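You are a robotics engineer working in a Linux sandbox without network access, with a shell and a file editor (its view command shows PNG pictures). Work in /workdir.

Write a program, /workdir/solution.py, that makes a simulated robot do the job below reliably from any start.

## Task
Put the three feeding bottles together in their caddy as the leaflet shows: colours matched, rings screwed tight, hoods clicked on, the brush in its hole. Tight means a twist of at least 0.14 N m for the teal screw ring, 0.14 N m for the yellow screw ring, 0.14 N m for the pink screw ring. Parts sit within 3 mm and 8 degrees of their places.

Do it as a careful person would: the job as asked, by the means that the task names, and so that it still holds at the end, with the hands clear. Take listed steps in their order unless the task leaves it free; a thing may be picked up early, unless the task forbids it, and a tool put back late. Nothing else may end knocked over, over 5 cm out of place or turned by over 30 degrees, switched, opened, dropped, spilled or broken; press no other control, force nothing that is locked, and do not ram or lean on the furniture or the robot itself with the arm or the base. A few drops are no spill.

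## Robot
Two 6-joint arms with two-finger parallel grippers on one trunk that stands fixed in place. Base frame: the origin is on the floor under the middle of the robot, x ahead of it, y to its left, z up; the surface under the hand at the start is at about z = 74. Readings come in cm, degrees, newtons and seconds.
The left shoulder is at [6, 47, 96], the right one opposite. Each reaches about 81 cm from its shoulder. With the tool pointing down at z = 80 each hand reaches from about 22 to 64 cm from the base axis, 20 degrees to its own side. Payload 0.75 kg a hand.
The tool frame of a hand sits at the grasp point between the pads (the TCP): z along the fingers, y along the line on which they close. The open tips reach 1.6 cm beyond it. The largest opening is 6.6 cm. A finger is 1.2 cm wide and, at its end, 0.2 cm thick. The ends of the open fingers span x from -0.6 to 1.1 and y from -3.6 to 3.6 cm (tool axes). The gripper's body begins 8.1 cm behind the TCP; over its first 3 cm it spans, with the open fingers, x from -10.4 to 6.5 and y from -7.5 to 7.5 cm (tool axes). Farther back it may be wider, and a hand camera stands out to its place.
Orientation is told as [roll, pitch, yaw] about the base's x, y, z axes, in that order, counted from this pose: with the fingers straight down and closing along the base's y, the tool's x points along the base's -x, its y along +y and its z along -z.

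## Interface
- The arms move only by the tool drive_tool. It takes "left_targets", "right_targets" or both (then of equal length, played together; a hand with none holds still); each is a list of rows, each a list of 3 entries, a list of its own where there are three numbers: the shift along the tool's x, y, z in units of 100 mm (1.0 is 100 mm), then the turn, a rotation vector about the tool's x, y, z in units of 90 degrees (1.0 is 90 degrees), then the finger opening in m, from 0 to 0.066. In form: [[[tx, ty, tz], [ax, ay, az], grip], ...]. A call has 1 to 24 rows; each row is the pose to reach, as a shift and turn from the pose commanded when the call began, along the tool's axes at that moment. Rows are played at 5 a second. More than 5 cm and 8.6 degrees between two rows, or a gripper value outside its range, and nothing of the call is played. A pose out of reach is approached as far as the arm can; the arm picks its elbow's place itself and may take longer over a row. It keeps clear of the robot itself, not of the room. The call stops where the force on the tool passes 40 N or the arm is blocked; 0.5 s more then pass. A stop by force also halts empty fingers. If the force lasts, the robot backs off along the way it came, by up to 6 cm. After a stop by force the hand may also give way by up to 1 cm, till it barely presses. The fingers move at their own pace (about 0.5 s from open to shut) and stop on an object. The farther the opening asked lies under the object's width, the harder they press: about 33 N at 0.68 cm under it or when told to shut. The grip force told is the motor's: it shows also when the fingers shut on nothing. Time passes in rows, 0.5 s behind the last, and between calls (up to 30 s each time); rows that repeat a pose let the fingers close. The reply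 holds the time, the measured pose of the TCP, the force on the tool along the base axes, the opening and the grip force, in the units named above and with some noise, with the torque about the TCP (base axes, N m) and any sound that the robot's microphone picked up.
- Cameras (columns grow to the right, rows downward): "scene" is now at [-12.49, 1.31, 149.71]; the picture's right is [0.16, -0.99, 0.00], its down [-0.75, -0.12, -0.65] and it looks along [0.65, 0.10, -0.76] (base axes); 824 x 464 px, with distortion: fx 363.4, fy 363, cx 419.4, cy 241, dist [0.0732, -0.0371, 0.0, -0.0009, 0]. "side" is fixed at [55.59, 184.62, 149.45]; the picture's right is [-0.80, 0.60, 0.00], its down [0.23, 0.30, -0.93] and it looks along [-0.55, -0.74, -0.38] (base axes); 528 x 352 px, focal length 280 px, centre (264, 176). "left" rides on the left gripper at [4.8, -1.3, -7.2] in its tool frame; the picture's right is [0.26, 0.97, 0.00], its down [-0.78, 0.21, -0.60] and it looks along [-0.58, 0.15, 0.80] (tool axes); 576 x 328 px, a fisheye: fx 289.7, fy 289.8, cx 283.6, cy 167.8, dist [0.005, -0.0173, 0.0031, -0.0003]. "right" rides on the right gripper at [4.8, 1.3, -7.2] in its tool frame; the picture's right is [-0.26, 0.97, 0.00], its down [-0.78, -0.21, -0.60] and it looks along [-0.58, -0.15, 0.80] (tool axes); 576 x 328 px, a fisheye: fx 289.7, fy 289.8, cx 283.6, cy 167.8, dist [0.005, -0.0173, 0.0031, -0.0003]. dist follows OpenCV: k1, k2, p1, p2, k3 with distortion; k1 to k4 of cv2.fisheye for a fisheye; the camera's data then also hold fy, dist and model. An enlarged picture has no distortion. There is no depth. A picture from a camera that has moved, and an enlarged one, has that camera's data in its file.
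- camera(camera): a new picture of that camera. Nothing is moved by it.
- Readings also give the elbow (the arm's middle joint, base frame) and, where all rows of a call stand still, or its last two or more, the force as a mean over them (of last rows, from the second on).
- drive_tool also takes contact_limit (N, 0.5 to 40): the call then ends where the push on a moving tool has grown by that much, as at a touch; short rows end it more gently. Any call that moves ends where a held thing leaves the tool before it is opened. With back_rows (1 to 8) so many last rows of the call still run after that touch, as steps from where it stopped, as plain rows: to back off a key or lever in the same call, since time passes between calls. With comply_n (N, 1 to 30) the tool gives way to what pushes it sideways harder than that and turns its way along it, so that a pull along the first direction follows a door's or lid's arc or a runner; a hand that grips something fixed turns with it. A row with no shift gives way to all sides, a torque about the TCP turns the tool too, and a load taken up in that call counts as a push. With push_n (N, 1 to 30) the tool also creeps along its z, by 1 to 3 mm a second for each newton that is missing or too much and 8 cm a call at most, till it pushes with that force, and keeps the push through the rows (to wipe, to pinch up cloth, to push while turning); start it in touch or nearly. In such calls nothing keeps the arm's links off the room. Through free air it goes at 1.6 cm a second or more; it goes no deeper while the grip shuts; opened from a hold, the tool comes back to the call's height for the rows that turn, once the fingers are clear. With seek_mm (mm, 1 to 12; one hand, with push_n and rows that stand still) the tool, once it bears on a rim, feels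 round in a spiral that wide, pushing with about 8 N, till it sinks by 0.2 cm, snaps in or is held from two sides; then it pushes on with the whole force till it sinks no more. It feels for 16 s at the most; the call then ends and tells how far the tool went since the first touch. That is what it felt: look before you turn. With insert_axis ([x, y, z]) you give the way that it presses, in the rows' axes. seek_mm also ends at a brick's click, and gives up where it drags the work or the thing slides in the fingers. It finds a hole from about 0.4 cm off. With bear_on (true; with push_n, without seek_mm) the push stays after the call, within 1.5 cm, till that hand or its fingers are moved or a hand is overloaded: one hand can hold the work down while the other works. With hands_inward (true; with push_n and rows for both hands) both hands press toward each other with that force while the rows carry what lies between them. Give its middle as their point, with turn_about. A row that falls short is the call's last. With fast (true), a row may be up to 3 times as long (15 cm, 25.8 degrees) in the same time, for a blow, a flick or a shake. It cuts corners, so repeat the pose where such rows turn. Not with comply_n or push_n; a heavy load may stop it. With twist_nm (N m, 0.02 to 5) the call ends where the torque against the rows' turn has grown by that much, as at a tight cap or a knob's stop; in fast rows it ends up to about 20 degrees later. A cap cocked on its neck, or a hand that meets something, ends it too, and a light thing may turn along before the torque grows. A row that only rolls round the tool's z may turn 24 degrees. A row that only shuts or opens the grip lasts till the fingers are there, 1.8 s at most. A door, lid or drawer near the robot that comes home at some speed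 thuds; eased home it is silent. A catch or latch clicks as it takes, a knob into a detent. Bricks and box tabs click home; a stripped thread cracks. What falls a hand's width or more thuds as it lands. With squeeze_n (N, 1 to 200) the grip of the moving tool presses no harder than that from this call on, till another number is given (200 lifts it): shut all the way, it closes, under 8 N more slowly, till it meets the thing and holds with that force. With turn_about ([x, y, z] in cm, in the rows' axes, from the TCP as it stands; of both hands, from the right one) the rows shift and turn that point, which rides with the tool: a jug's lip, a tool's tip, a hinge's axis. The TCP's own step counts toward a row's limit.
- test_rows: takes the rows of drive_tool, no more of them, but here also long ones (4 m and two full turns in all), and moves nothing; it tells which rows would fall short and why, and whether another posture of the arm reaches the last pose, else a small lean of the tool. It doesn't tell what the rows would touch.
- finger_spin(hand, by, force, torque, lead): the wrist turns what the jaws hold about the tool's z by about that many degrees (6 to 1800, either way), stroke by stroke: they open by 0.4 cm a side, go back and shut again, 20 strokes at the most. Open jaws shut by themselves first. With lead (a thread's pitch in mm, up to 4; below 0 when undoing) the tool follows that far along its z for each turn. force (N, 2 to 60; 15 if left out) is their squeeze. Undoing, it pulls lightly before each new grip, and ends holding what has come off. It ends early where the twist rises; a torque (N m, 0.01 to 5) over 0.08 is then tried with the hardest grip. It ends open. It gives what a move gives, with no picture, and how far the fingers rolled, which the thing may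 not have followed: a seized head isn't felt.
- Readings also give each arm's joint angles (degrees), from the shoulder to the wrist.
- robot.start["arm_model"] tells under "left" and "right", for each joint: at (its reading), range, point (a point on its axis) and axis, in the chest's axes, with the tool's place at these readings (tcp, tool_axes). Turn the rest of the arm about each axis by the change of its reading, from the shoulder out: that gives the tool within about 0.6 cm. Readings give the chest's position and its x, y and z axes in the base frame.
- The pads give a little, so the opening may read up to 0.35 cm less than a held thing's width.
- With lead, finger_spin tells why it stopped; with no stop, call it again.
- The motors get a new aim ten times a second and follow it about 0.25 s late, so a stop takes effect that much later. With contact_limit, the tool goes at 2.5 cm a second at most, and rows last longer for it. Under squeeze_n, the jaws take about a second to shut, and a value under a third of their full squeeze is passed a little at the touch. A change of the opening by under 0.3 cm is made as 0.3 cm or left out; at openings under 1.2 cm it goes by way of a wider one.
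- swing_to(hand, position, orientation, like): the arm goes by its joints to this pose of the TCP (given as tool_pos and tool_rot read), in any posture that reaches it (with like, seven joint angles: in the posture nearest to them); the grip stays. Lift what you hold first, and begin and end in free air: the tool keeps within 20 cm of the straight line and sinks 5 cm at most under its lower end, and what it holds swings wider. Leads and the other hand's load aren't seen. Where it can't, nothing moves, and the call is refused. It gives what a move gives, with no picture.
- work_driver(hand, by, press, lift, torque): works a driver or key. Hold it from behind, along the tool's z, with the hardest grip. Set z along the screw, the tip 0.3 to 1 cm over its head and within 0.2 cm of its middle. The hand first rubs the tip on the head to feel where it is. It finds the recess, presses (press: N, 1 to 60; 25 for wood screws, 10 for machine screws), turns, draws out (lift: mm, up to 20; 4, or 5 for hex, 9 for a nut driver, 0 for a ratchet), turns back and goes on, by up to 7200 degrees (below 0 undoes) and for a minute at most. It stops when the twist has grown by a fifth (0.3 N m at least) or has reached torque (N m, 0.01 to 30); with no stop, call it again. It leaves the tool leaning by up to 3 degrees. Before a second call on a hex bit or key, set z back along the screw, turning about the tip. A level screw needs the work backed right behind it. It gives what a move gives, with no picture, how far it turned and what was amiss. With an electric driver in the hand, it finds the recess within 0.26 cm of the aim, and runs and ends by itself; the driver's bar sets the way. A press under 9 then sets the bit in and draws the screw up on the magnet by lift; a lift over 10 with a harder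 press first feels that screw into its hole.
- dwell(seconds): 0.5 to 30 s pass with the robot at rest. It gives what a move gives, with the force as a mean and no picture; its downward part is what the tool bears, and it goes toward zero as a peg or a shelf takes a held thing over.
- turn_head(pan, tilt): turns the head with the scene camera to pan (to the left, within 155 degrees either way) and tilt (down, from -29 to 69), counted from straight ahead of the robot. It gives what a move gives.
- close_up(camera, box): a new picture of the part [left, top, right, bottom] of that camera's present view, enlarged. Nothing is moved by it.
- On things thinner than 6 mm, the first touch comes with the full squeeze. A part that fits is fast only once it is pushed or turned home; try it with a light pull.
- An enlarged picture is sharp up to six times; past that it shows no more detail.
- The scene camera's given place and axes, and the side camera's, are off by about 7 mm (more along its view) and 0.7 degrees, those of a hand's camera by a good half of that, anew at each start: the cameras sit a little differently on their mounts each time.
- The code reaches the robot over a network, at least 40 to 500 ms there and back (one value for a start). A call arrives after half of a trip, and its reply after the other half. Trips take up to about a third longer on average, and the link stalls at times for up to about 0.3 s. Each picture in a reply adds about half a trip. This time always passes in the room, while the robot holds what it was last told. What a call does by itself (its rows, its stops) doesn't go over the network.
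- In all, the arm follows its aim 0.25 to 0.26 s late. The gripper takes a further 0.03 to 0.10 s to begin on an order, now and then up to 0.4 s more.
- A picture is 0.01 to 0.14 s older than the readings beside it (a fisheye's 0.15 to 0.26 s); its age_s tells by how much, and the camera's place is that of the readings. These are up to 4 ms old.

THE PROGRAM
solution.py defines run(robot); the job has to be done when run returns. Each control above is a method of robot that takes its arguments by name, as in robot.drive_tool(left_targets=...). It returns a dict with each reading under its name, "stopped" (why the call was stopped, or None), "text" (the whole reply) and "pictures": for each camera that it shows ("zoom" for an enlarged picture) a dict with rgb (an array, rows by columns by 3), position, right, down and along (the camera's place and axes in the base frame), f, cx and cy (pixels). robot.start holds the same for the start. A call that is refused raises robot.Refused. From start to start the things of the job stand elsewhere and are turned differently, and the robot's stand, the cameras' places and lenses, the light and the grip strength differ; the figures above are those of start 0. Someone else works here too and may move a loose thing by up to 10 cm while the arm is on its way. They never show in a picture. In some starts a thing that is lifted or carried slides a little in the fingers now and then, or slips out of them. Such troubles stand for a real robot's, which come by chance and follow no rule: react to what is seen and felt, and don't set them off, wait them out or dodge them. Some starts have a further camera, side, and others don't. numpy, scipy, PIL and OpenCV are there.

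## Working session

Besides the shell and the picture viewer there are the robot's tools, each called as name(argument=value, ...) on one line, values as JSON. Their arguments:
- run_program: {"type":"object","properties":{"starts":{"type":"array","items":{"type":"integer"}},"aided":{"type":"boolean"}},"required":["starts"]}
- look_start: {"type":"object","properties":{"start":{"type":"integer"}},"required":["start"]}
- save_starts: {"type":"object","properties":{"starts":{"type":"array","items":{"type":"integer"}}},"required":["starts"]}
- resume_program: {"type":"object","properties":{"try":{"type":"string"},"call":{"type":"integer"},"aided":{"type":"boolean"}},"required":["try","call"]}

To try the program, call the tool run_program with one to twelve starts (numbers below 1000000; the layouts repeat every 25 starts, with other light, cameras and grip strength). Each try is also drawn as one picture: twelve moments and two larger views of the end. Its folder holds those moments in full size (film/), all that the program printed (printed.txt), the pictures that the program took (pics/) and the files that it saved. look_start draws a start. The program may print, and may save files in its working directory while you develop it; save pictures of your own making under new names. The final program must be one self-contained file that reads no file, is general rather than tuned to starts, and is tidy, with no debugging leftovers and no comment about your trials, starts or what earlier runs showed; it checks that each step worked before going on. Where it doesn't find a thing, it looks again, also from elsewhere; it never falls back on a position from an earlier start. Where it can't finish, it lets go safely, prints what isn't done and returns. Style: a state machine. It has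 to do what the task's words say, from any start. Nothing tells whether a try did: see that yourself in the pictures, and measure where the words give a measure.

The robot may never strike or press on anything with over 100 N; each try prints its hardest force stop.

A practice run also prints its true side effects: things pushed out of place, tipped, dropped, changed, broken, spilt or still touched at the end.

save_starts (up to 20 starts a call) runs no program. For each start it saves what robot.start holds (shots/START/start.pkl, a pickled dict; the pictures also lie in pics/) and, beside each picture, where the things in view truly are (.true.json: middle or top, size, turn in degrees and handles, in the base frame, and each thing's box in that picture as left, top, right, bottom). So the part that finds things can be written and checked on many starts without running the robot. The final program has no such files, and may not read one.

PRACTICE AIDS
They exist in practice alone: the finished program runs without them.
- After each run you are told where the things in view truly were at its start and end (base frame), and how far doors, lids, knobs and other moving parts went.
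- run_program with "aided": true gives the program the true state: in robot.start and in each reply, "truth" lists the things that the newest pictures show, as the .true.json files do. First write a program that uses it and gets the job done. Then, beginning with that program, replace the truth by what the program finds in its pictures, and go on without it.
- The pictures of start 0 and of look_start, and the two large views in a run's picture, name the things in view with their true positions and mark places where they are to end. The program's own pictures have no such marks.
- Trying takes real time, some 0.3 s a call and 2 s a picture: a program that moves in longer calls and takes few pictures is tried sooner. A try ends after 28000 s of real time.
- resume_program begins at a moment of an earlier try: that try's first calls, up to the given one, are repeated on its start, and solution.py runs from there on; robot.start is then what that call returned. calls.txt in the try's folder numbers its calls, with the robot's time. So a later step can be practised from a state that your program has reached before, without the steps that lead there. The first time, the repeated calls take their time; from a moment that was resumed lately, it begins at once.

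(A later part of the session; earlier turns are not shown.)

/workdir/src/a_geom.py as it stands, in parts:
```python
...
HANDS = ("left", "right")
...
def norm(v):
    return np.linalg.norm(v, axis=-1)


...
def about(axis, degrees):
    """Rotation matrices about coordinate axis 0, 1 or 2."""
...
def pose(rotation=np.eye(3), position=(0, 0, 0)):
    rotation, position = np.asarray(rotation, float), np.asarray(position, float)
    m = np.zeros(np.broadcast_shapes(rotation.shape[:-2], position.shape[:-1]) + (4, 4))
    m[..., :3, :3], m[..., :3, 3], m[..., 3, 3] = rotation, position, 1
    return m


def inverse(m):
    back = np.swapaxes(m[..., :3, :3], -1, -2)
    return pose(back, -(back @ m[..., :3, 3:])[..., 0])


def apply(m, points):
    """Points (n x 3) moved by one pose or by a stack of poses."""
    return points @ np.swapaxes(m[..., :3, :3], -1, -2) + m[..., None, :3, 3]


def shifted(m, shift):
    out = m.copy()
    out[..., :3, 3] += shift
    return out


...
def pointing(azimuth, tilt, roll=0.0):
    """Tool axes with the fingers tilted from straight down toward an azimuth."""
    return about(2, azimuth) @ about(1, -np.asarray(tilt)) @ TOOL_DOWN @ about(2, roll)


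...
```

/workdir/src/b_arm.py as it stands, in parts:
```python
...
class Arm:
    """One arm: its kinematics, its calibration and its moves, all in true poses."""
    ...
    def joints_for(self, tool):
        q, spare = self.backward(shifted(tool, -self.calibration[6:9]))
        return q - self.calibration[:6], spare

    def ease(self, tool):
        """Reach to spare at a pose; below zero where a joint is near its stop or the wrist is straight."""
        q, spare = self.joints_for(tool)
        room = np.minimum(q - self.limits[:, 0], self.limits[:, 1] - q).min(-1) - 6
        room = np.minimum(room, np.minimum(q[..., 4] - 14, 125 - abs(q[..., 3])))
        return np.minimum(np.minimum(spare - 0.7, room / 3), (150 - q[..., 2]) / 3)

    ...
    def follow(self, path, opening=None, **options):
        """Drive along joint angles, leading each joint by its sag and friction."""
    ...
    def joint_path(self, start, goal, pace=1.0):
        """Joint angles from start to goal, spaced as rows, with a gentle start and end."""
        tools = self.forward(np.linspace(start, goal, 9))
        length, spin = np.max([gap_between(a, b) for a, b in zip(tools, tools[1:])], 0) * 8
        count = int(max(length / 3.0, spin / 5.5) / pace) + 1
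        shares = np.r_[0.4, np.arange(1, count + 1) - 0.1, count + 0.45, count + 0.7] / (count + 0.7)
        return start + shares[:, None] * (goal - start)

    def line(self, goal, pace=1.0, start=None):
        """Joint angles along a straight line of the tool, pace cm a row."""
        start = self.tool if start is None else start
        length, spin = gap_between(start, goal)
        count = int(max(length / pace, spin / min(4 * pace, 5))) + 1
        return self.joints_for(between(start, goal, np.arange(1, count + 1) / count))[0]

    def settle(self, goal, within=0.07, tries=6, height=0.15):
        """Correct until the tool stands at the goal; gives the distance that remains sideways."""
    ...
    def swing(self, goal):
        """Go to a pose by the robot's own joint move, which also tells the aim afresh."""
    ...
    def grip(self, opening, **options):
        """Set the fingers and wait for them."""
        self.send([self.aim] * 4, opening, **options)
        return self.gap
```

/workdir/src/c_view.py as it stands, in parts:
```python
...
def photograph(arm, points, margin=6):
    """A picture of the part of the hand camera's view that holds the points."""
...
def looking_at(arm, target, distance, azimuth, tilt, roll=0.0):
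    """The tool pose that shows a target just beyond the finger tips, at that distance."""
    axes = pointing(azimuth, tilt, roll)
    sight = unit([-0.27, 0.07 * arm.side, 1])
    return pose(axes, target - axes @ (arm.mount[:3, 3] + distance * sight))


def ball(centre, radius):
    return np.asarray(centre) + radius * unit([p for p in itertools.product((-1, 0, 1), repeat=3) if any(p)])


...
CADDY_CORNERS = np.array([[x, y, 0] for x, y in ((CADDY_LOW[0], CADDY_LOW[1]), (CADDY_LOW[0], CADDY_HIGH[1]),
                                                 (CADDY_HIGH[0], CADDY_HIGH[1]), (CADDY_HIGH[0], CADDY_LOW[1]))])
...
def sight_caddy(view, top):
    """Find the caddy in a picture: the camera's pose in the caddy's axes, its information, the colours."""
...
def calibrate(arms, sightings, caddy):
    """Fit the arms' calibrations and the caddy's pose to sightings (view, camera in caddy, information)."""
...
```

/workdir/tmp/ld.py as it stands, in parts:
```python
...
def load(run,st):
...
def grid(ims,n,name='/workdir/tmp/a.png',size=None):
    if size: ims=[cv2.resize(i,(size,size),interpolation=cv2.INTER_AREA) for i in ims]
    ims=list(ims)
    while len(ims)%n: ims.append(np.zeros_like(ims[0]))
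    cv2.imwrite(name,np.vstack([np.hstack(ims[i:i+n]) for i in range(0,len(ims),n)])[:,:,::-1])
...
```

View /workdir/tmp/a.png

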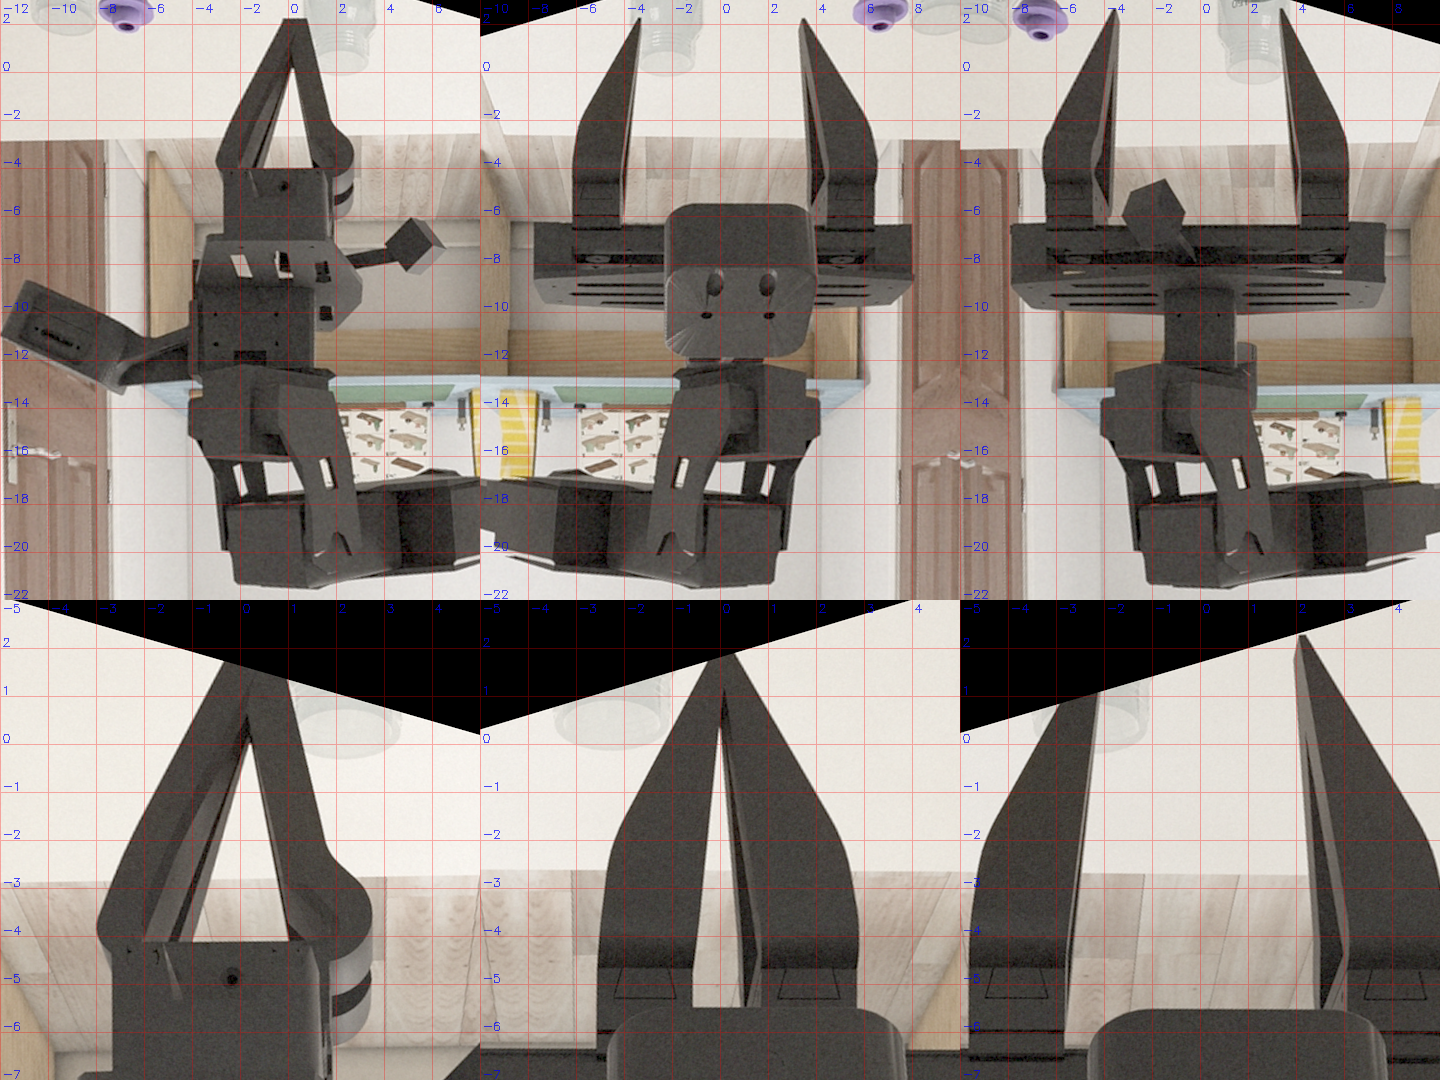

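```bash
cd /workdir/tmp; cat > g.py <<'E'
from ld import *
ims=[]
for st in (0,9):
    d,arms,V=load('006',st)
    for v in V:
        if isinstance(v.tag,dict):
            print(len(ims),v.tag['name'],v.tag['centre'],v.tag['tilt'],v.lens['f'],(v.camera[:3,3]-v.tag['centre']))
            ims.append(v.rgb[::-1,::-1])
grid(ims,5,size=345)
E
python3 g.py
```

```text
0 teal feeding bottle [40.5, 35.3, 80.4] 0 912.7 [-10.24  -4.05  23.47]
1 vent tube [32.1, 26.1, 76.3] 75 1262.7 [-11.09  -0.32  23.47]
2 bottle teat [27.5, 2.9, 77.0] 0 2148.8 [-10.18   4.4   23.42]
3 vent tube [56.0, 38.3, 77.7] 0 1254.0 [-9.55 -5.63 23.35]
4 bottle teat [39.0, -1.7, 77.0] 0 2148.8 [ -2.87 -10.7   23.66]
5 teat brush [33.5, -13.0, 80.9] 0 839.0 [ -3.34 -10.52  23.69]
6 teal screw ring [49.7, -21.0, 76.3] 0 1842.7 [-6.76 -8.76 23.79]
7 teal teat hood [42.5, -31.8, 77.1] 0 1864.4 [-8.   -7.61 23.62]
8 teal feeding bottle [49.2, 38.5, 79.4] 0 889.0 [-9.29 -5.04 23.21]
9 vent tube [40.2, 4.0, 76.3] 76 1238.0 [-10.39   2.18  23.25]
10 bottle teat [43.2, 11.9, 77.0] 0 2148.8 [-10.63   0.68  23.33]
11 pink feeding bottle [34.6, 43.5, 76.6] 90 882.9 [-8.9  -5.69 23.2 ]
12 bottle teat [43.8, -2.5, 77.0] 0 2148.8 [ -4.01 -11.25  23.91]
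13 teat brush [38.5, -13.0, 80.9] 0 866.0 [ -4.73 -10.87  24.06]
14 teal teat hood [51.7, -34.5, 77.1] 0 1977.8 [-9.58 -6.98 23.83]
```

View /workdir/tmp/a.png

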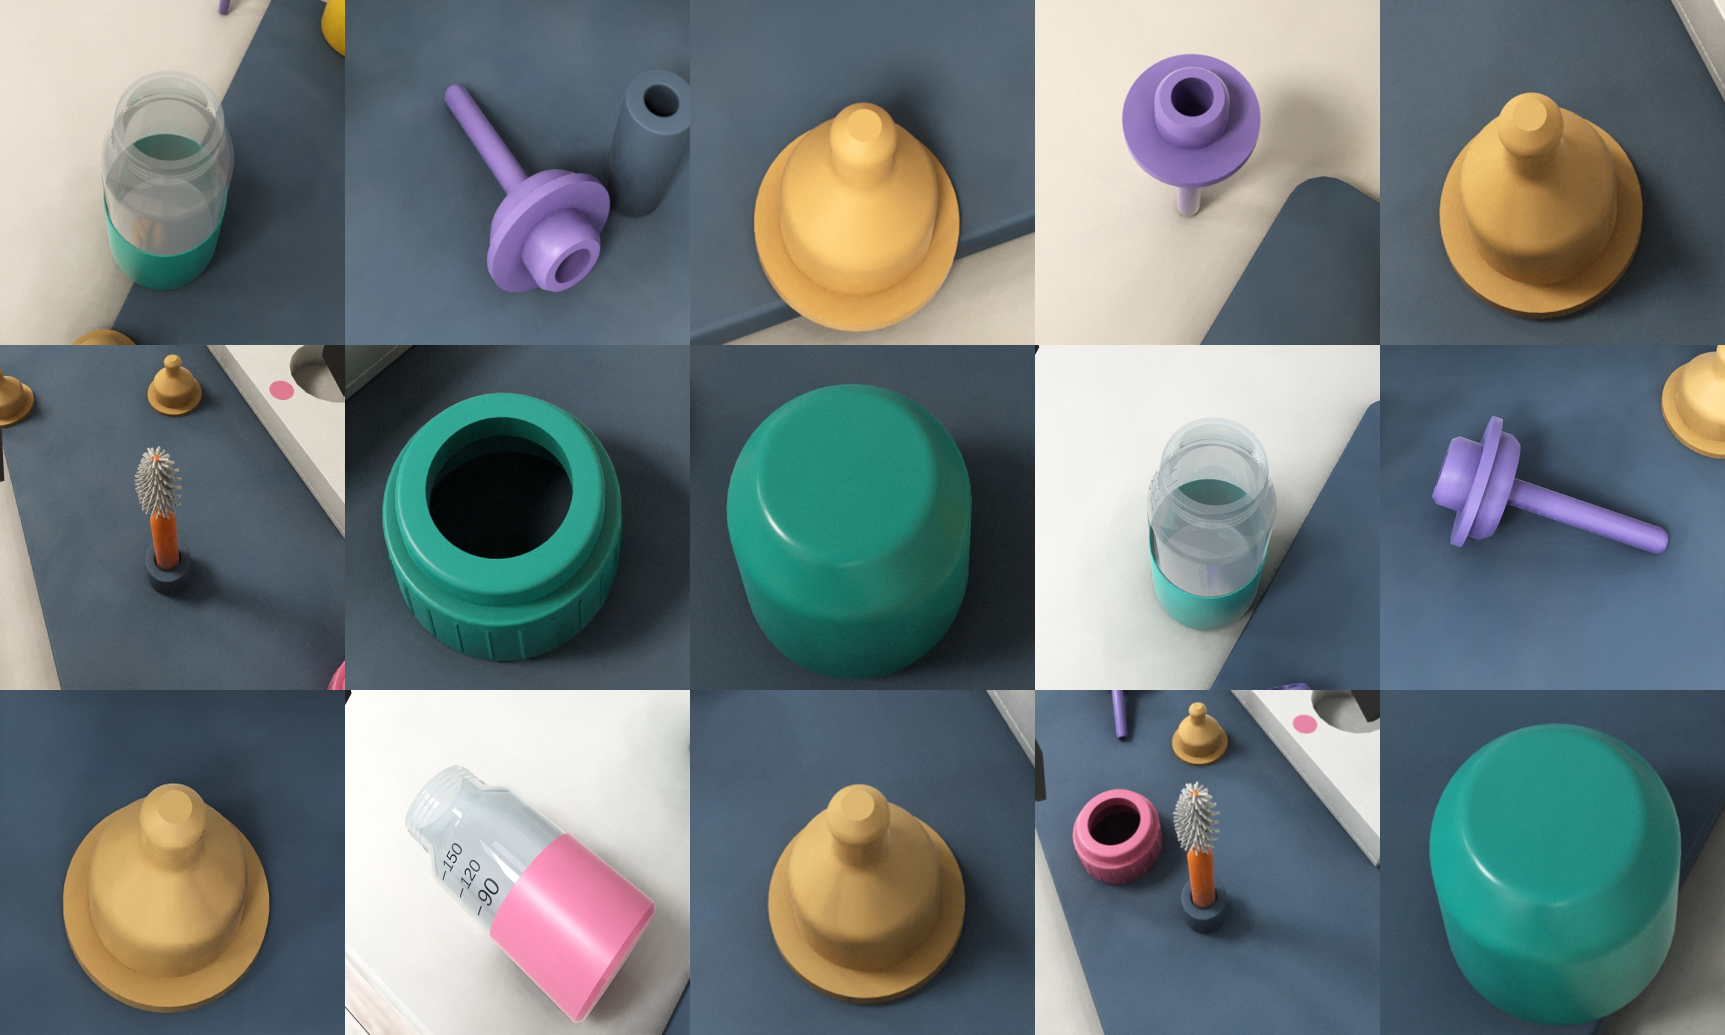

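```bash
cd /workdir; cat > src/x_gather.py <<'E'

import pickle, time
def calibration_poses(arm, caddy, count):
    """Poses that show the caddy and differ as much as they can in their joint angles."""
    middle = apply(caddy, np.array([[-1, -2.0, 0]]))[0]
    tools = np.array([looking_at(arm, middle, distance, -arm.side * azimuth, tilt, roll)
                      for distance in (27, 33, 40) for azimuth in range(-10, 100, 15)
                      for tilt in (10, 20, 30, 40, 50) for roll in (-135, -90, -45, 0, 45, 90, 135)])
    low = apply(tools, np.array([[0, 0, 2], [6.5, 0, -7], [-12, 0, -11], [0, 8, -8], [0, -8, -8]]))
    tools = tools[(arm.ease(tools) > 0.5) & (low[..., 2].min(1) > caddy[2, 3] + 13)
                  & (low[..., 0].max(1) < caddy[0, 3] + 6)]
    q = arm.joints_for(tools)[0] / [20, 15, 25, 35, 25, 90]
    chosen = [int(np.argmin(norm(q - arm.q / [20, 15, 25, 35, 25, 90])))]
    while len(chosen) < count:
        chosen.append(int(np.argmax(norm(q[:, None] - q[chosen]).min(1))))
    order = [chosen.pop(0)]
    while chosen:
        order.append(chosen.pop(int(np.argmin(norm((q[chosen] - q[order[-1]]) * [20, 15, 25, 35, 25, 90])))))
    return tools[order]

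def run(robot):
    arms=[Arm(robot,h) for h in HANDS]; out={'views':[]}
    def go(arm,T):
        q,sp=arm.joints_for(T)
        if arm.ease(T)<0: print('unreach',arm.name,T[:3,3].round(1),arm.ease(T).round(1)); return False
        arm.follow(arm.joint_path(arm.q,q)); return True
    def park(a): return pose(pointing(0,0),[28,47*a.side,110])
    def keep(tag,v): out['views'].append(dict(tag=tag,hand=v.arm.name,rgb=v.rgb,lens=v.lens,q=v.q,gap=v.gap,qs=[a.q.copy() for a in arms],gaps=[a.gap for a in arms]))
    for a in arms: a.swing(park(a))
    caddy=pose(np.eye(3),[53,0,78]); S=[]
    for a in arms:
        s=a.side;n=0
        todo=[looking_at(a,np.array([53,0,78.]),42,-40*s,25,30*s)]
        while todo:
            T=todo.pop(0);go(a,T)
            v=photograph(a,apply(caddy,CADDY_CORNERS),40 if n<2 else 12); keep('cal',v)
            f=sight_caddy(v,78)
            if f is None: print('no caddy',a.name,T[:3,3].round()); continue
            S.append((v,f[0],f[1]));n+=1
            c=v.camera@inverse(f[0])
            if len(S)==1: caddy=pose(about(2,np.degrees(np.arctan2(c[1,0],c[0,0]))),[c[0,3],c[1,3],78])
            caddy[2,3]=78
            caddy,m=calibrate(arms,S,caddy)
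            if n==1: todo=list(calibration_poses(a,caddy,12))
        go(a,park(a))
    print(caddy[:3,3].round(2),np.degrees(np.arctan2(caddy[1,0],caddy[0,0])),m.round(1),[a.calibration.round(2) for a in arms])
    out['cal']=[a.calibration for a in arms];out['caddy']=caddy
    L,R=arms
    def side(a,eye,az,targets):
        axes=pointing(az,72);T=pose(axes,np.array(eye)-axes@a.mount[:3,3])
        if not go(a,shifted(T,[0,0,16])): return
        a.follow(a.line(T,2));a.settle(T)
        for n,c,r in targets: keep(dict(name=n,centre=c),photograph(a,ball(c,r),2))
        a.follow(a.line(shifted(T,[0,0,16]),2))
    if 'head pan, tilt' in robot.start:
        side(L,[30,56,79.5],-62,[('bottle',[40.5,35.3,80.4],6.5),('neck',[40.5,35.3,84.4],3.3),('teat',[33.8,34.8,77],3)])
        side(L,[41,57,79.5],-50,[('vent',[56,38.3,77.7],4.5),('venttop',[56,38.3,80],2.6)])
        go(L,park(L))
        side(R,[31,-52,78.5],30,[('hood',[49.4,-41.9,76.1],3.5)])
        side(R,[30,-40,78.5],88,[('ring',[28.1,-20.2,76.3],3.3),('brush',[33.5,-13,80.9],6.5),('brushlow',[33.5,-13,78],3.5)])
        go(R,park(R))
    for a in arms:
        for tx,ty in ((38,35),(62,32),(40,5),(62,8)):
            c=np.array([tx,ty*a.side,75.]);az=np.degrees(np.arctan2(c[1]-47*a.side,c[0]-6))
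            for tilt in (15,25,35):
                T=looking_at(a,c,46,az,tilt)
                if a.ease(T)>0: break
            if go(a,T): keep('survey',photograph(a,ball(c,22)))
        for op in (0,3,6.6):
            a.grip(op);keep('own',photograph(a,apply(a.tool,ball([0,0,0],4.5))))
        go(a,park(a))
    pickle.dump(out,open('log.pkl','wb'))
E
cat src/a_geom.py src/b_arm.py src/c_view.py src/x_gather.py > solution.py
```

```text
(no output)
```

run_program(starts=[0,13,23])

```text
start 0: the program ran to its end; ended at 239 s after 124 calls; force stops 0; side effects: none; picture: runs/007_start0/film.png
truly, at the start (base frame, cm): teal feeding bottle middle [40.5, 35.3, 80.4], turned 12.0 degrees; vent tube middle [32.1, 26.1, 76.3], turned -54.0 degrees; bottle teat middle [27.5, 2.9, 77.0], turned 100.0 degrees; yellow feeding bottle middle [57.8, 29.1, 80.4], turned -167.0 degrees; vent tube middle [56.0, 38.3, 77.7], turned -57.0 degrees; bottle teat middle [33.8, 34.8, 77.0], turned -97.0 degrees; pink feeding bottle middle [46.3, 20.1, 80.4], turned 60.0 degrees; vent tube middle [59.6, 8.9, 75.7], turned 51.0 degrees; bottle teat middle [39.0, -1.7, 77.0], turned 107.0 degrees; teat brush middle [33.5, -13.0, 80.9], turned -90.0 degrees; teal screw ring middle [49.7, -21.0, 76.3], turned 115.0 degrees; teal teat hood middle [42.5, -31.8, 77.1], turned -55.0 degrees; yellow screw ring middle [28.1, -20.2, 76.3], turned 105.0 degrees; yellow teat hood middle [49.4, -41.9, 76.1], turned 116.0 degrees; pink screw ring middle [39.6, -23.1, 76.3], turned -112.0 degrees; pink teat hood middle [56.7, -32.9, 77.1], turned 59.0 degrees
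truly, at the end (base frame, cm): teal feeding bottle middle [40.5, 35.3, 80.4], turned 12.0 degrees; vent tube middle [32.1, 26.1, 76.3], turned -54.0 degrees; bottle teat middle [27.5, 2.9, 77.0], turned 100.0 degrees; yellow feeding bottle middle [57.8, 29.1, 80.4], turned -167.0 degrees; vent tube middle [56.0, 38.3, 77.7], turned -57.0 degrees; bottle teat middle [33.8, 34.8, 77.0], turned -97.0 degrees; pink feeding bottle middle [46.3, 20.1, 80.4], turned 60.0 degrees; vent tube middle [59.6, 8.9, 75.7], turned 51.0 degrees; bottle teat middle [39.0, -1.7, 77.0], turned 107.0 degrees; teat brush middle [33.5, -13.0, 80.9], turned -90.0 degrees; teal screw ring middle [49.7, -21.0, 76.3], turned 115.0 degrees; teal teat hood middle [42.5, -31.8, 77.1], turned -55.0 degrees; yellow screw ring middle [28.1, -20.2, 76.3], turned 105.0 degrees; yellow teat hood middle [49.4, -41.9, 76.1], turned 116.0 degrees; pink screw ring middle [39.6, -23.1, 76.3], turned -112.0 degrees; pink teat hood middle [56.7, -32.9, 77.1], turned 59.0 degrees
unreach left [48.6 19.7 93. ] -1.0
no caddy left [43. 10. 93.]
no caddy right [ 41.  -3. 109.]
[48.29  2.15 78.06] 0.5533995803473898 [3.3 5.5 3.9 8.  7.9 2.3 8.7 4.2 7.  4.3 1.9 3.8 2.9 3.  5.5 1.5 3.8 1.5
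 3.8 4.1 3.7 1.5 4.5 3.7] [array([-1.23, -0.63,  0.28,  2.77,  1.8 , -4.32,  0.02,  0.22, -0.11,
       -0.09, -0.2 , -0.16,  0.01, -0.14,  0.11]), array([-0.44,  0.09, -0.05,  2.25,  0.06, -3.18, -0.02, -0.22,  0.1 ,
       -0.13, -0.01, -0.44, -0.06,  0.04, -0.06])]
unreach right [ 38.9 -49.   96.9] -0.2

start 13: the program ran to its end; ended at 205 s after 90 calls; force stops 0; side effects: none; picture: runs/007_start13/film.png
truly, at the start (base frame, cm): teal feeding bottle middle [48.3, 30.4, 79.4], turned 96.0 degrees; vent tube middle [35.7, 26.9, 77.7], turned -104.0 degrees; bottle teat middle [48.2, 10.0, 77.0], turned 1.0 degrees; yellow feeding bottle middle [64.0, 25.1, 80.4], turned 160.0 degrees; vent tube middle [36.3, 3.7, 75.7], turned -149.0 degrees; bottle teat middle [46.9, -7.7, 77.0], turned -146.0 degrees; pink feeding bottle middle [45.6, 18.6, 80.4], turned 104.0 degrees; vent tube middle [63.4, 14.6, 76.3], turned 77.0 degrees; bottle teat middle [36.6, -8.8, 77.0], turned 43.0 degrees; teat brush middle [43.5, -23.0, 80.9], turned -90.0 degrees; teal screw ring middle [68.9, -42.7, 76.3], turned 34.0 degrees; teal teat hood middle [35.4, -17.2, 76.8], turned -113.0 degrees; yellow screw ring middle [42.9, -36.1, 76.3], turned 56.0 degrees; yellow teat hood middle [39.3, -49.0, 76.6], turned -100.0 degrees; pink screw ring middle [52.3, -39.3, 76.3], turned -113.0 degrees; pink teat hood middle [67.5, -23.5, 77.1], turned -140.0 degrees
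truly, at the end (base frame, cm): teal feeding bottle middle [48.3, 30.4, 79.4], turned 96.0 degrees; vent tube middle [35.7, 26.9, 77.7], turned -104.0 degrees; bottle teat middle [48.2, 10.0, 77.0], turned 1.0 degrees; yellow feeding bottle middle [64.0, 25.1, 80.4], turned 160.0 degrees; vent tube middle [36.3, 3.7, 75.7], turned -149.0 degrees; bottle teat middle [46.9, -7.7, 77.0], turned -146.0 degrees; pink feeding bottle middle [45.6, 18.6, 80.4], turned 104.0 degrees; vent tube middle [63.4, 14.6, 76.3], turned 77.0 degrees; bottle teat middle [36.6, -8.8, 77.0], turned 43.0 degrees; teat brush middle [43.5, -23.0, 80.9], turned -90.0 degrees; teal screw ring middle [68.9, -42.7, 76.3], turned 34.0 degrees; teal teat hood middle [35.4, -17.2, 76.8], turned -113.0 degrees; yellow screw ring middle [42.9, -36.1, 76.3], turned 56.0 degrees; yellow teat hood middle [39.3, -49.0, 76.6], turned -100.0 degrees; pink screw ring middle [52.3, -39.3, 76.3], turned -113.0 degrees; pink teat hood middle [67.5, -23.5, 77.1], turned -140.0 degrees
no caddy left [46. -8. 93.]
no caddy right [ 50. -13.  95.]
no caddy right [ 35. -18.  99.]
[58.51 -7.61 77.98] 0.6760611867466294 [3.  2.9 4.6 4.1 1.9 6.5 7.3 2.2 4.8 2.7 3.6 6.9 3.5 3.4 0.7 2.9 3.  9.4
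 1.7 6.8 5.3 2.4 2.6] [array([-0.13,  0.27,  0.16, -2.6 ,  2.89, -0.78,  0.04, -0.26,  0.07,
        0.11, -0.17, -0.04, -0.01,  0.36,  0.03]), array([ 1.42,  0.34, -0.63, -3.27,  0.55, -4.25, -0.04,  0.26, -0.06,
        0.46,  0.05, -0.04, -0.13, -0.01, -0.06])]

start 23: the program ran to its end; ended at 169 s after 93 calls; force stops 0; side effects: none; picture: runs/007_start23/film.png
truly, at the start (base frame, cm): teal feeding bottle middle [53.0, 41.0, 80.4], turned -90.0 degrees; vent tube middle [36.4, 33.9, 75.8], turned 157.0 degrees; bottle teat middle [43.6, 41.3, 77.0], turned -24.0 degrees; yellow feeding bottle middle [66.8, 45.4, 80.4], turned -162.0 degrees; vent tube middle [37.9, 45.8, 75.3], turned 43.0 degrees; bottle teat middle [35.3, 23.8, 76.7], turned -5.0 degrees; pink feeding bottle middle [57.4, 49.9, 79.4], turned -23.0 degrees; vent tube middle [63.6, 35.8, 76.3], turned 71.0 degrees; bottle teat middle [47.4, 5.0, 77.0], turned -122.0 degrees; teat brush middle [43.5, -3.0, 80.9], turned -90.0 degrees; teal screw ring middle [66.1, -11.5, 76.3], turned -33.0 degrees; teal teat hood middle [54.5, -23.4, 77.1], turned 143.0 degrees; yellow screw ring middle [46.3, -31.2, 75.3], turned -69.0 degrees; yellow teat hood middle [42.9, -12.0, 77.1], turned -82.0 degrees; pink screw ring middle [51.2, -11.0, 76.3], turned -67.0 degrees; pink teat hood middle [68.5, -23.2, 77.1], turned 63.0 degrees
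truly, at the end (base frame, cm): teal feeding bottle middle [53.0, 41.0, 80.4], turned -90.0 degrees; vent tube middle [36.4, 33.9, 75.8], turned 157.0 degrees; bottle teat middle [43.6, 41.3, 77.0], turned -24.0 degrees; yellow feeding bottle middle [66.8, 45.4, 80.4], turned -162.0 degrees; vent tube middle [37.9, 45.8, 75.3], turned 43.0 degrees; bottle teat middle [35.3, 23.8, 76.7], turned -5.0 degrees; pink feeding bottle middle [57.4, 49.9, 79.4], turned -23.0 degrees; vent tube middle [63.6, 35.8, 76.3], turned 71.0 degrees; bottle teat middle [47.4, 5.0, 77.0], turned -122.0 degrees; teat brush middle [43.5, -3.0, 80.9], turned -90.0 degrees; teal screw ring middle [66.1, -11.5, 76.3], turned -33.0 degrees; teal teat hood middle [54.5, -23.4, 77.1], turned 143.0 degrees; yellow screw ring middle [46.3, -31.2, 75.3], turned -69.0 degrees; yellow teat hood middle [42.9, -12.0, 77.1], turned -82.0 degrees; pink screw ring middle [51.2, -11.0, 76.3], turned -67.0 degrees; pink teat hood middle [68.5, -23.2, 77.1], turned 63.0 degrees
no caddy left [ 42.  16. 104.]
no caddy left [41. 19. 93.]
no caddy right [46.  8. 93.]
no caddy right [41.  2. 95.]
no caddy right [53. -3. 99.]
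[58.95 12.31 78.1 ] 0.5056169549157218 [4.4 3.5 5.9 3.1 8.9 4.1 5.8 2.8 8.1 6.8 6.5 4.9 2.9 3.5 3.4 2.7 5.2 5.9
 4.  4.  2.3] [array([-0.09,  0.03, -0.3 , -1.11,  0.54,  1.12,  0.02,  0.02, -0.02,
        0.53, -0.27, -0.89,  0.06,  0.23, -0.  ]), array([ 0.56,  0.18, -0.47, -0.51, -1.59, -0.65, -0.02, -0.02, -0.01,
       -0.41, -0.47, -0.25, -0.2 ,  0.11,  0.04])]
```

```bash
cd /workdir && ls . src tmp runs && wc -l src/*.py && cat src/a_geom.py
```

```text
.:
pics
runs
shots
solution.py
src
start0
tmp

runs:
003_start0
004_start0
004_start15
004_start6
005_start6
006_start0
006_start9
007_start0
007_start13
007_start23

src:
a_geom.py
b_arm.py
c_view.py
x_base.py
x_gather.py

tmp:
a.png
b.png
c1.py
cad.py
col.py
fits.pkl
g.py
kin.py
kin2.py
kin3.py
ld.py
m0.png
m1.png
m2.png
m3.png
m4.png
mont.py
mont2.py
t1.py
tr.py
  123 src/a_geom.py
  191 src/b_arm.py
  237 src/c_view.py
   23 src/x_base.py
   72 src/x_gather.py
  646 total
import itertools
import math

import cv2
import numpy as np
from scipy.ndimage import map_coordinates
from scipy.spatial.transform import Rotation

# Lengths are in cm and angles in degrees. A pose is a 4 x 4 matrix in the base frame.
UP = np.array([0.0, 0.0, 1.0])
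TOOL_DOWN = np.diag([-1.0, 1.0, -1.0])
HANDS = ("left", "right")


# ---------------------------------------------------------------- geometry

def unit(v):
    v = np.asarray(v, float)
    return v / np.maximum(np.linalg.norm(v, axis=-1, keepdims=True), 1e-12)


def norm(v):
    return np.linalg.norm(v, axis=-1)


def angle(a, b):
    return np.degrees(np.arccos(np.clip(np.sum(unit(a) * unit(b), -1), -1, 1)))


def turn(vector):
    """Rotation matrix of a rotation vector."""
    return Rotation.from_rotvec(vector, degrees=True).as_matrix()


def turn_of(matrix):
    return Rotation.from_matrix(matrix).as_rotvec(degrees=True)


def about(axis, degrees):
    """Rotation matrices about coordinate axis 0, 1 or 2."""
    a = np.radians(degrees)
    i, j = (axis + 1) % 3, (axis + 2) % 3
    m = np.zeros(np.shape(a) + (3, 3))
    m[..., axis, axis] = 1
    m[..., i, i] = m[..., j, j] = np.cos(a)
    m[..., j, i] = np.sin(a)
    m[..., i, j] = -np.sin(a)
    return m


def aligning(a, b):
    """The least rotation that takes direction a to direction b."""
    axis = np.cross(a, b)
    if norm(axis) < 1e-9:
        axis = frame_on(a)[:, 0]
    return turn(unit(axis) * angle(a, b))


def frame_on(z):
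    """Some rotation matrix whose third column is z."""
    z = unit(z)
    x = unit(np.cross([0, 1, 0] if abs(z[1]) < 0.9 else [1, 0, 0], z))
    return np.c_[x, np.cross(z, x), z]


def pose(rotation=np.eye(3), position=(0, 0, 0)):
    rotation, position = np.asarray(rotation, float), np.asarray(position, float)
    m = np.zeros(np.broadcast_shapes(rotation.shape[:-2], position.shape[:-1]) + (4, 4))
    m[..., :3, :3], m[..., :3, 3], m[..., 3, 3] = rotation, position, 1
    return m


def inverse(m):
    back = np.swapaxes(m[..., :3, :3], -1, -2)
    return pose(back, -(back @ m[..., :3, 3:])[..., 0])


def apply(m, points):
    """Points (n x 3) moved by one pose or by a stack of poses."""
    return points @ np.swapaxes(m[..., :3, :3], -1, -2) + m[..., None, :3, 3]


def shifted(m, shift):
    out = m.copy()
    out[..., :3, 3] += shift
    return out


def backed(m, distance):
    """The tool pose drawn back along its own fingers."""
    return shifted(m, -distance * m[..., :3, 2])


def nudged(m, step):
    """The pose shifted by step[:3] and turned about its origin by step[3:]."""
    return pose(turn(step[3:]) @ m[:3, :3], m[:3, 3] + step[:3])


def between(a, b, shares):
    shares = np.asarray(shares, float)[:, None]
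    spin = turn_of(b[:3, :3] @ a[:3, :3].T)
    return pose(turn(shares * spin) @ a[:3, :3], a[:3, 3] + shares * (b[:3, 3] - a[:3, 3]))


def gap_between(a, b):
    """Distance and angle between two poses."""
    return norm(a[:3, 3] - b[:3, 3]), norm(turn_of(a[:3, :3].T @ b[:3, :3]))


def pointing(azimuth, tilt, roll=0.0):
    """Tool axes with the fingers tilted from straight down toward an azimuth."""
    return about(2, azimuth) @ about(1, -np.asarray(tilt)) @ TOOL_DOWN @ about(2, roll)


def gauss_newton(residuals, x, rounds, step=1e-3):
    """Least squares by numeric derivatives; gives the solution and its information matrix."""
    x = np.array(x, float)
    for _ in range(rounds):
        r = residuals(x)
        jac = np.array([residuals(x + step * e) - r for e in np.eye(len(x))]).T / step
        info = jac.T @ jac
        x -= np.linalg.solve(info + 1e-9 * np.eye(len(x)), jac.T @ r)
    return x, info
```

```bash
cd /workdir && cat src/b_arm.py
```

```text
# ---------------------------------------------------------------- the arms

JOINTS = [0, 1, 3, 4, 5, 6]
FULL_OPENING = 6.6
# Calibration of an arm: joint offsets, shift of its foot, shift and turn of its camera.
CALIBRATION_SPREAD = np.array([1, 1, 1, 2.5, 2.5, 3] + [0.2] * 3 + [0.3] * 3 + [0.4] * 3)


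class Setback(Exception):
    """A step did not work; the state machine decides how to go on."""


class Arm:
    """One arm: its kinematics, its calibration and its moves, all in true poses."""

    def __init__(self, robot, name):
        self.robot, self.name = robot, name
        model = robot.start["arm_model"][name]
        point = np.array(model["point"])
        at = np.array(model["at"])[JOINTS]
        chest = np.round(robot.start["chest position"], 1)
        self.side = np.sign(point[1, 1])
        self.mirror = np.array([-self.side, 1, 1, -self.side, 1, -self.side])
        self.limits = np.array(model["range"])[JOINTS]
        self.shoulder = point[1] + chest
        self.upper = norm(point[3] - point[1])
        self.fore = norm(point[5] - point[3])
        self.hand = norm(model["tcp"] - point[5])
        out, _, up = (point[3] - point[1]) @ about(2, at[0] * self.mirror[0])
        self.bend = math.degrees(math.atan2(out, up)) - at[1]
        tool = self.forward(at)
        self.mount = inverse(tool) @ picture_pose(robot.start["pictures"][name])
        self.calibration = np.zeros(len(CALIBRATION_SPREAD))
        self.opening = FULL_OPENING
        self.lead = np.zeros(6)
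        self.aim = None
        self.note(robot.start)

    # -- kinematics of the readings

    def links(self, q):
        """Elbow, wrist and tool axes for joint angles."""
        a = np.asarray(q, float) * self.mirror
        waist = about(2, a[..., 0])
        elbow = self.shoulder + self.upper * (waist @ about(1, a[..., 1] + self.bend))[..., 2]
        forearm = waist @ about(1, a[..., 1] + a[..., 2])
        axes = forearm @ about(2, a[..., 3]) @ about(1, a[..., 4]) @ about(2, a[..., 5])
        return elbow, elbow + self.fore * forearm[..., 2], axes

    def forward(self, q):
        _, wrist, axes = self.links(q)
        return pose(axes, wrist + self.hand * axes[..., 2])

    def backward(self, tool):
        """Joint angles with the elbow up, and the reach that the wrist has to spare."""
        w = tool[..., :3, 3] - self.hand * tool[..., :3, 2] - self.shoulder
        far = norm(w)
        inner = np.arccos(np.clip((self.upper ** 2 + far ** 2 - self.fore ** 2)
                                  / (2 * self.upper * far), -1, 1))
        outer = np.arccos(np.clip((far ** 2 - self.upper ** 2 - self.fore ** 2)
                                  / (2 * self.upper * self.fore), -1, 1))
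        waist = np.degrees(np.arctan2(w[..., 1], w[..., 0]))
        lean = np.degrees(np.arctan2(norm(w[..., :2]), w[..., 2]) - inner) - self.bend
        elbow = np.degrees(outer) + self.bend
        m = np.swapaxes(about(2, waist) @ about(1, lean + elbow), -1, -2) @ tool[..., :3, :3]
        wrist = np.degrees([np.arctan2(m[..., 1, 2], m[..., 0, 2]),
                            np.arccos(np.clip(m[..., 2, 2], -1, 1)),
                            np.arctan2(m[..., 2, 1], -m[..., 2, 0])])
        return np.stack([waist, lean, elbow, *wrist], -1) * self.mirror, self.upper + self.fore - far

    # -- kinematics of the true poses

    def tool_at(self, q, calibration=None):
        c = self.calibration if calibration is None else calibration
        return shifted(self.forward(q + c[:6]), c[6:9])

    def camera_mount(self, calibration=None):
        c = self.calibration if calibration is None else calibration
        return nudged(self.mount, c[9:])

    def joints_for(self, tool):
        q, spare = self.backward(shifted(tool, -self.calibration[6:9]))
        return q - self.calibration[:6], spare

    def ease(self, tool):
        """Reach to spare at a pose; below zero where a joint is near its stop or the wrist is straight."""
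        q, spare = self.joints_for(tool)
        room = np.minimum(q - self.limits[:, 0], self.limits[:, 1] - q).min(-1) - 6
        room = np.minimum(room, np.minimum(q[..., 4] - 14, 125 - abs(q[..., 3])))
        return np.minimum(np.minimum(spare - 0.7, room / 3), (150 - q[..., 2]) / 3)

    @property
    def tool(self):
        return self.tool_at(self.q)

    # -- readings

    def note(self, reply):
        """Take in a reply; the finer position reading sharpens the rounded joint angles."""
        q = np.array(reply[self.name + "_joint angles"], float)[JOINTS]
        places = self.forward(q + np.r_[np.zeros((1, 6)), 0.01 * np.eye(6)])[:, :3, 3]
        slope = (places[1:] - places[0]).T / 0.01
        miss = reply[self.name + "_tool_pos"] - places[0]
        self.q = q + slope.T @ np.linalg.solve(slope @ slope.T + 0.02 * np.eye(3), miss)
        self.gap = reply[self.name + "_finger_gap"]
        self.reply = reply

    # -- moves

    def slack(self, q):
        """How far each joint sags behind its aim, and half the width of its friction band."""
        elbow, wrist, axes = self.links(q)
        load = (0.075 * norm((elbow - self.shoulder)[:2]) + 0.125 * norm((wrist - self.shoulder)[:2])
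                + 0.7 * norm(axes[:2, 2]))
        return (np.array([0, 0.16 * load - 0.05, 0.55, 0, 0.05, 0]),
                np.array([0.15, 0.105 * load, 0.3, 0.15, 0.15, 0.18]))

    def send(self, aims, opening=None, **options):
        """Drive through joint aims; gives the reason if the robot stopped on the way."""
        self.opening = self.opening if opening is None else opening
        for first in range(0, len(aims), 24):
            chunk = np.asarray(aims[first:first + 24])
            steps = inverse(self.forward(self.aim)) @ self.forward(chunk)
            rows = [[(s[:3, 3] / 10).tolist(), (turn_of(s[:3, :3]) / 90).tolist(), self.opening / 100]
                    for s in steps]
            reply = self.robot.drive_tool(**{self.name + "_targets": rows}, **options)
            self.note(reply)
            self.aim = chunk[-1]
            if reply["stopped"]:
                self.aim, self.lead = self.q - self.slack(self.q)[0], np.zeros(6)
                return reply["stopped"]
        return None

    def follow(self, path, opening=None, **options):
        """Drive along joint angles, leading each joint by its sag and friction."""
        aims, last = [], self.q
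        for q in path:
            sag, band = self.slack(q)
            moving = abs(q - last) > 0.03
            self.lead = np.where(moving, np.sign(q - last), self.lead)
            last = np.where(moving, q, last)
            aims.append(q - sag + self.lead * band)
        return self.send(aims, opening, **options)

    def joint_path(self, start, goal, pace=1.0):
        """Joint angles from start to goal, spaced as rows, with a gentle start and end."""
        tools = self.forward(np.linspace(start, goal, 9))
        length, spin = np.max([gap_between(a, b) for a, b in zip(tools, tools[1:])], 0) * 8
        count = int(max(length / 3.0, spin / 5.5) / pace) + 1
        shares = np.r_[0.4, np.arange(1, count + 1) - 0.1, count + 0.45, count + 0.7] / (count + 0.7)
        return start + shares[:, None] * (goal - start)

    def line(self, goal, pace=1.0, start=None):
        """Joint angles along a straight line of the tool, pace cm a row."""
        start = self.tool if start is None else start
        length, spin = gap_between(start, goal)
        count = int(max(length / pace, spin / min(4 * pace, 5))) + 1
        return self.joints_for(between(start, goal, np.arange(1, count + 1) / count))[0]

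    def settle(self, goal, within=0.07, tries=6, height=0.15):
        """Correct until the tool stands at the goal; gives the distance that remains sideways."""
        for attempt in range(tries + 1):
            tool = self.tool
            miss = goal[:3, 3] - tool[:3, 3]
            skew = gap_between(tool, goal)[1]
            if attempt == tries or (norm(miss[:2]) < within and abs(miss[2]) < height and skew < 1.0):
                return norm(miss[:2])
            want = self.joints_for(goal if skew > 0.7 else pose(tool[:3, :3], goal[:3, 3]))[0]
            sag, band = self.slack(want)
            way, lead = np.sign(want - self.q), self.aim + sag - self.q
            moving = abs(want - self.q) > np.array([0.025, 0.05, 0.05, 0.1, 0.1, 0.1])
            self.lead = np.where(moving, way, self.lead)
            aim = want - sag + way * np.clip(way * lead, 0.9 * band, 2.0 * band + 0.3)
            self.send([np.where(moving, aim, self.aim)])

    def swing(self, goal):
        """Go to a pose by the robot's own joint move, which also tells the aim afresh."""
        q = self.joints_for(goal)[0]
        aim = q - self.slack(q)[0]
        tool = self.forward(aim)
        angles = Rotation.from_matrix(tool[:3, :3] @ TOOL_DOWN).as_euler("xyz", degrees=True)
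        self.note(self.robot.swing_to(hand=self.name, position=tool[:3, 3].tolist(),
                                      orientation=angles.tolist(), like=np.insert(aim, 2, 0).tolist()))
        self.aim, self.lead = aim, np.zeros(6)

    def grip(self, opening, **options):
        """Set the fingers and wait for them."""
        self.send([self.aim] * 4, opening, **options)
        return self.gap
```

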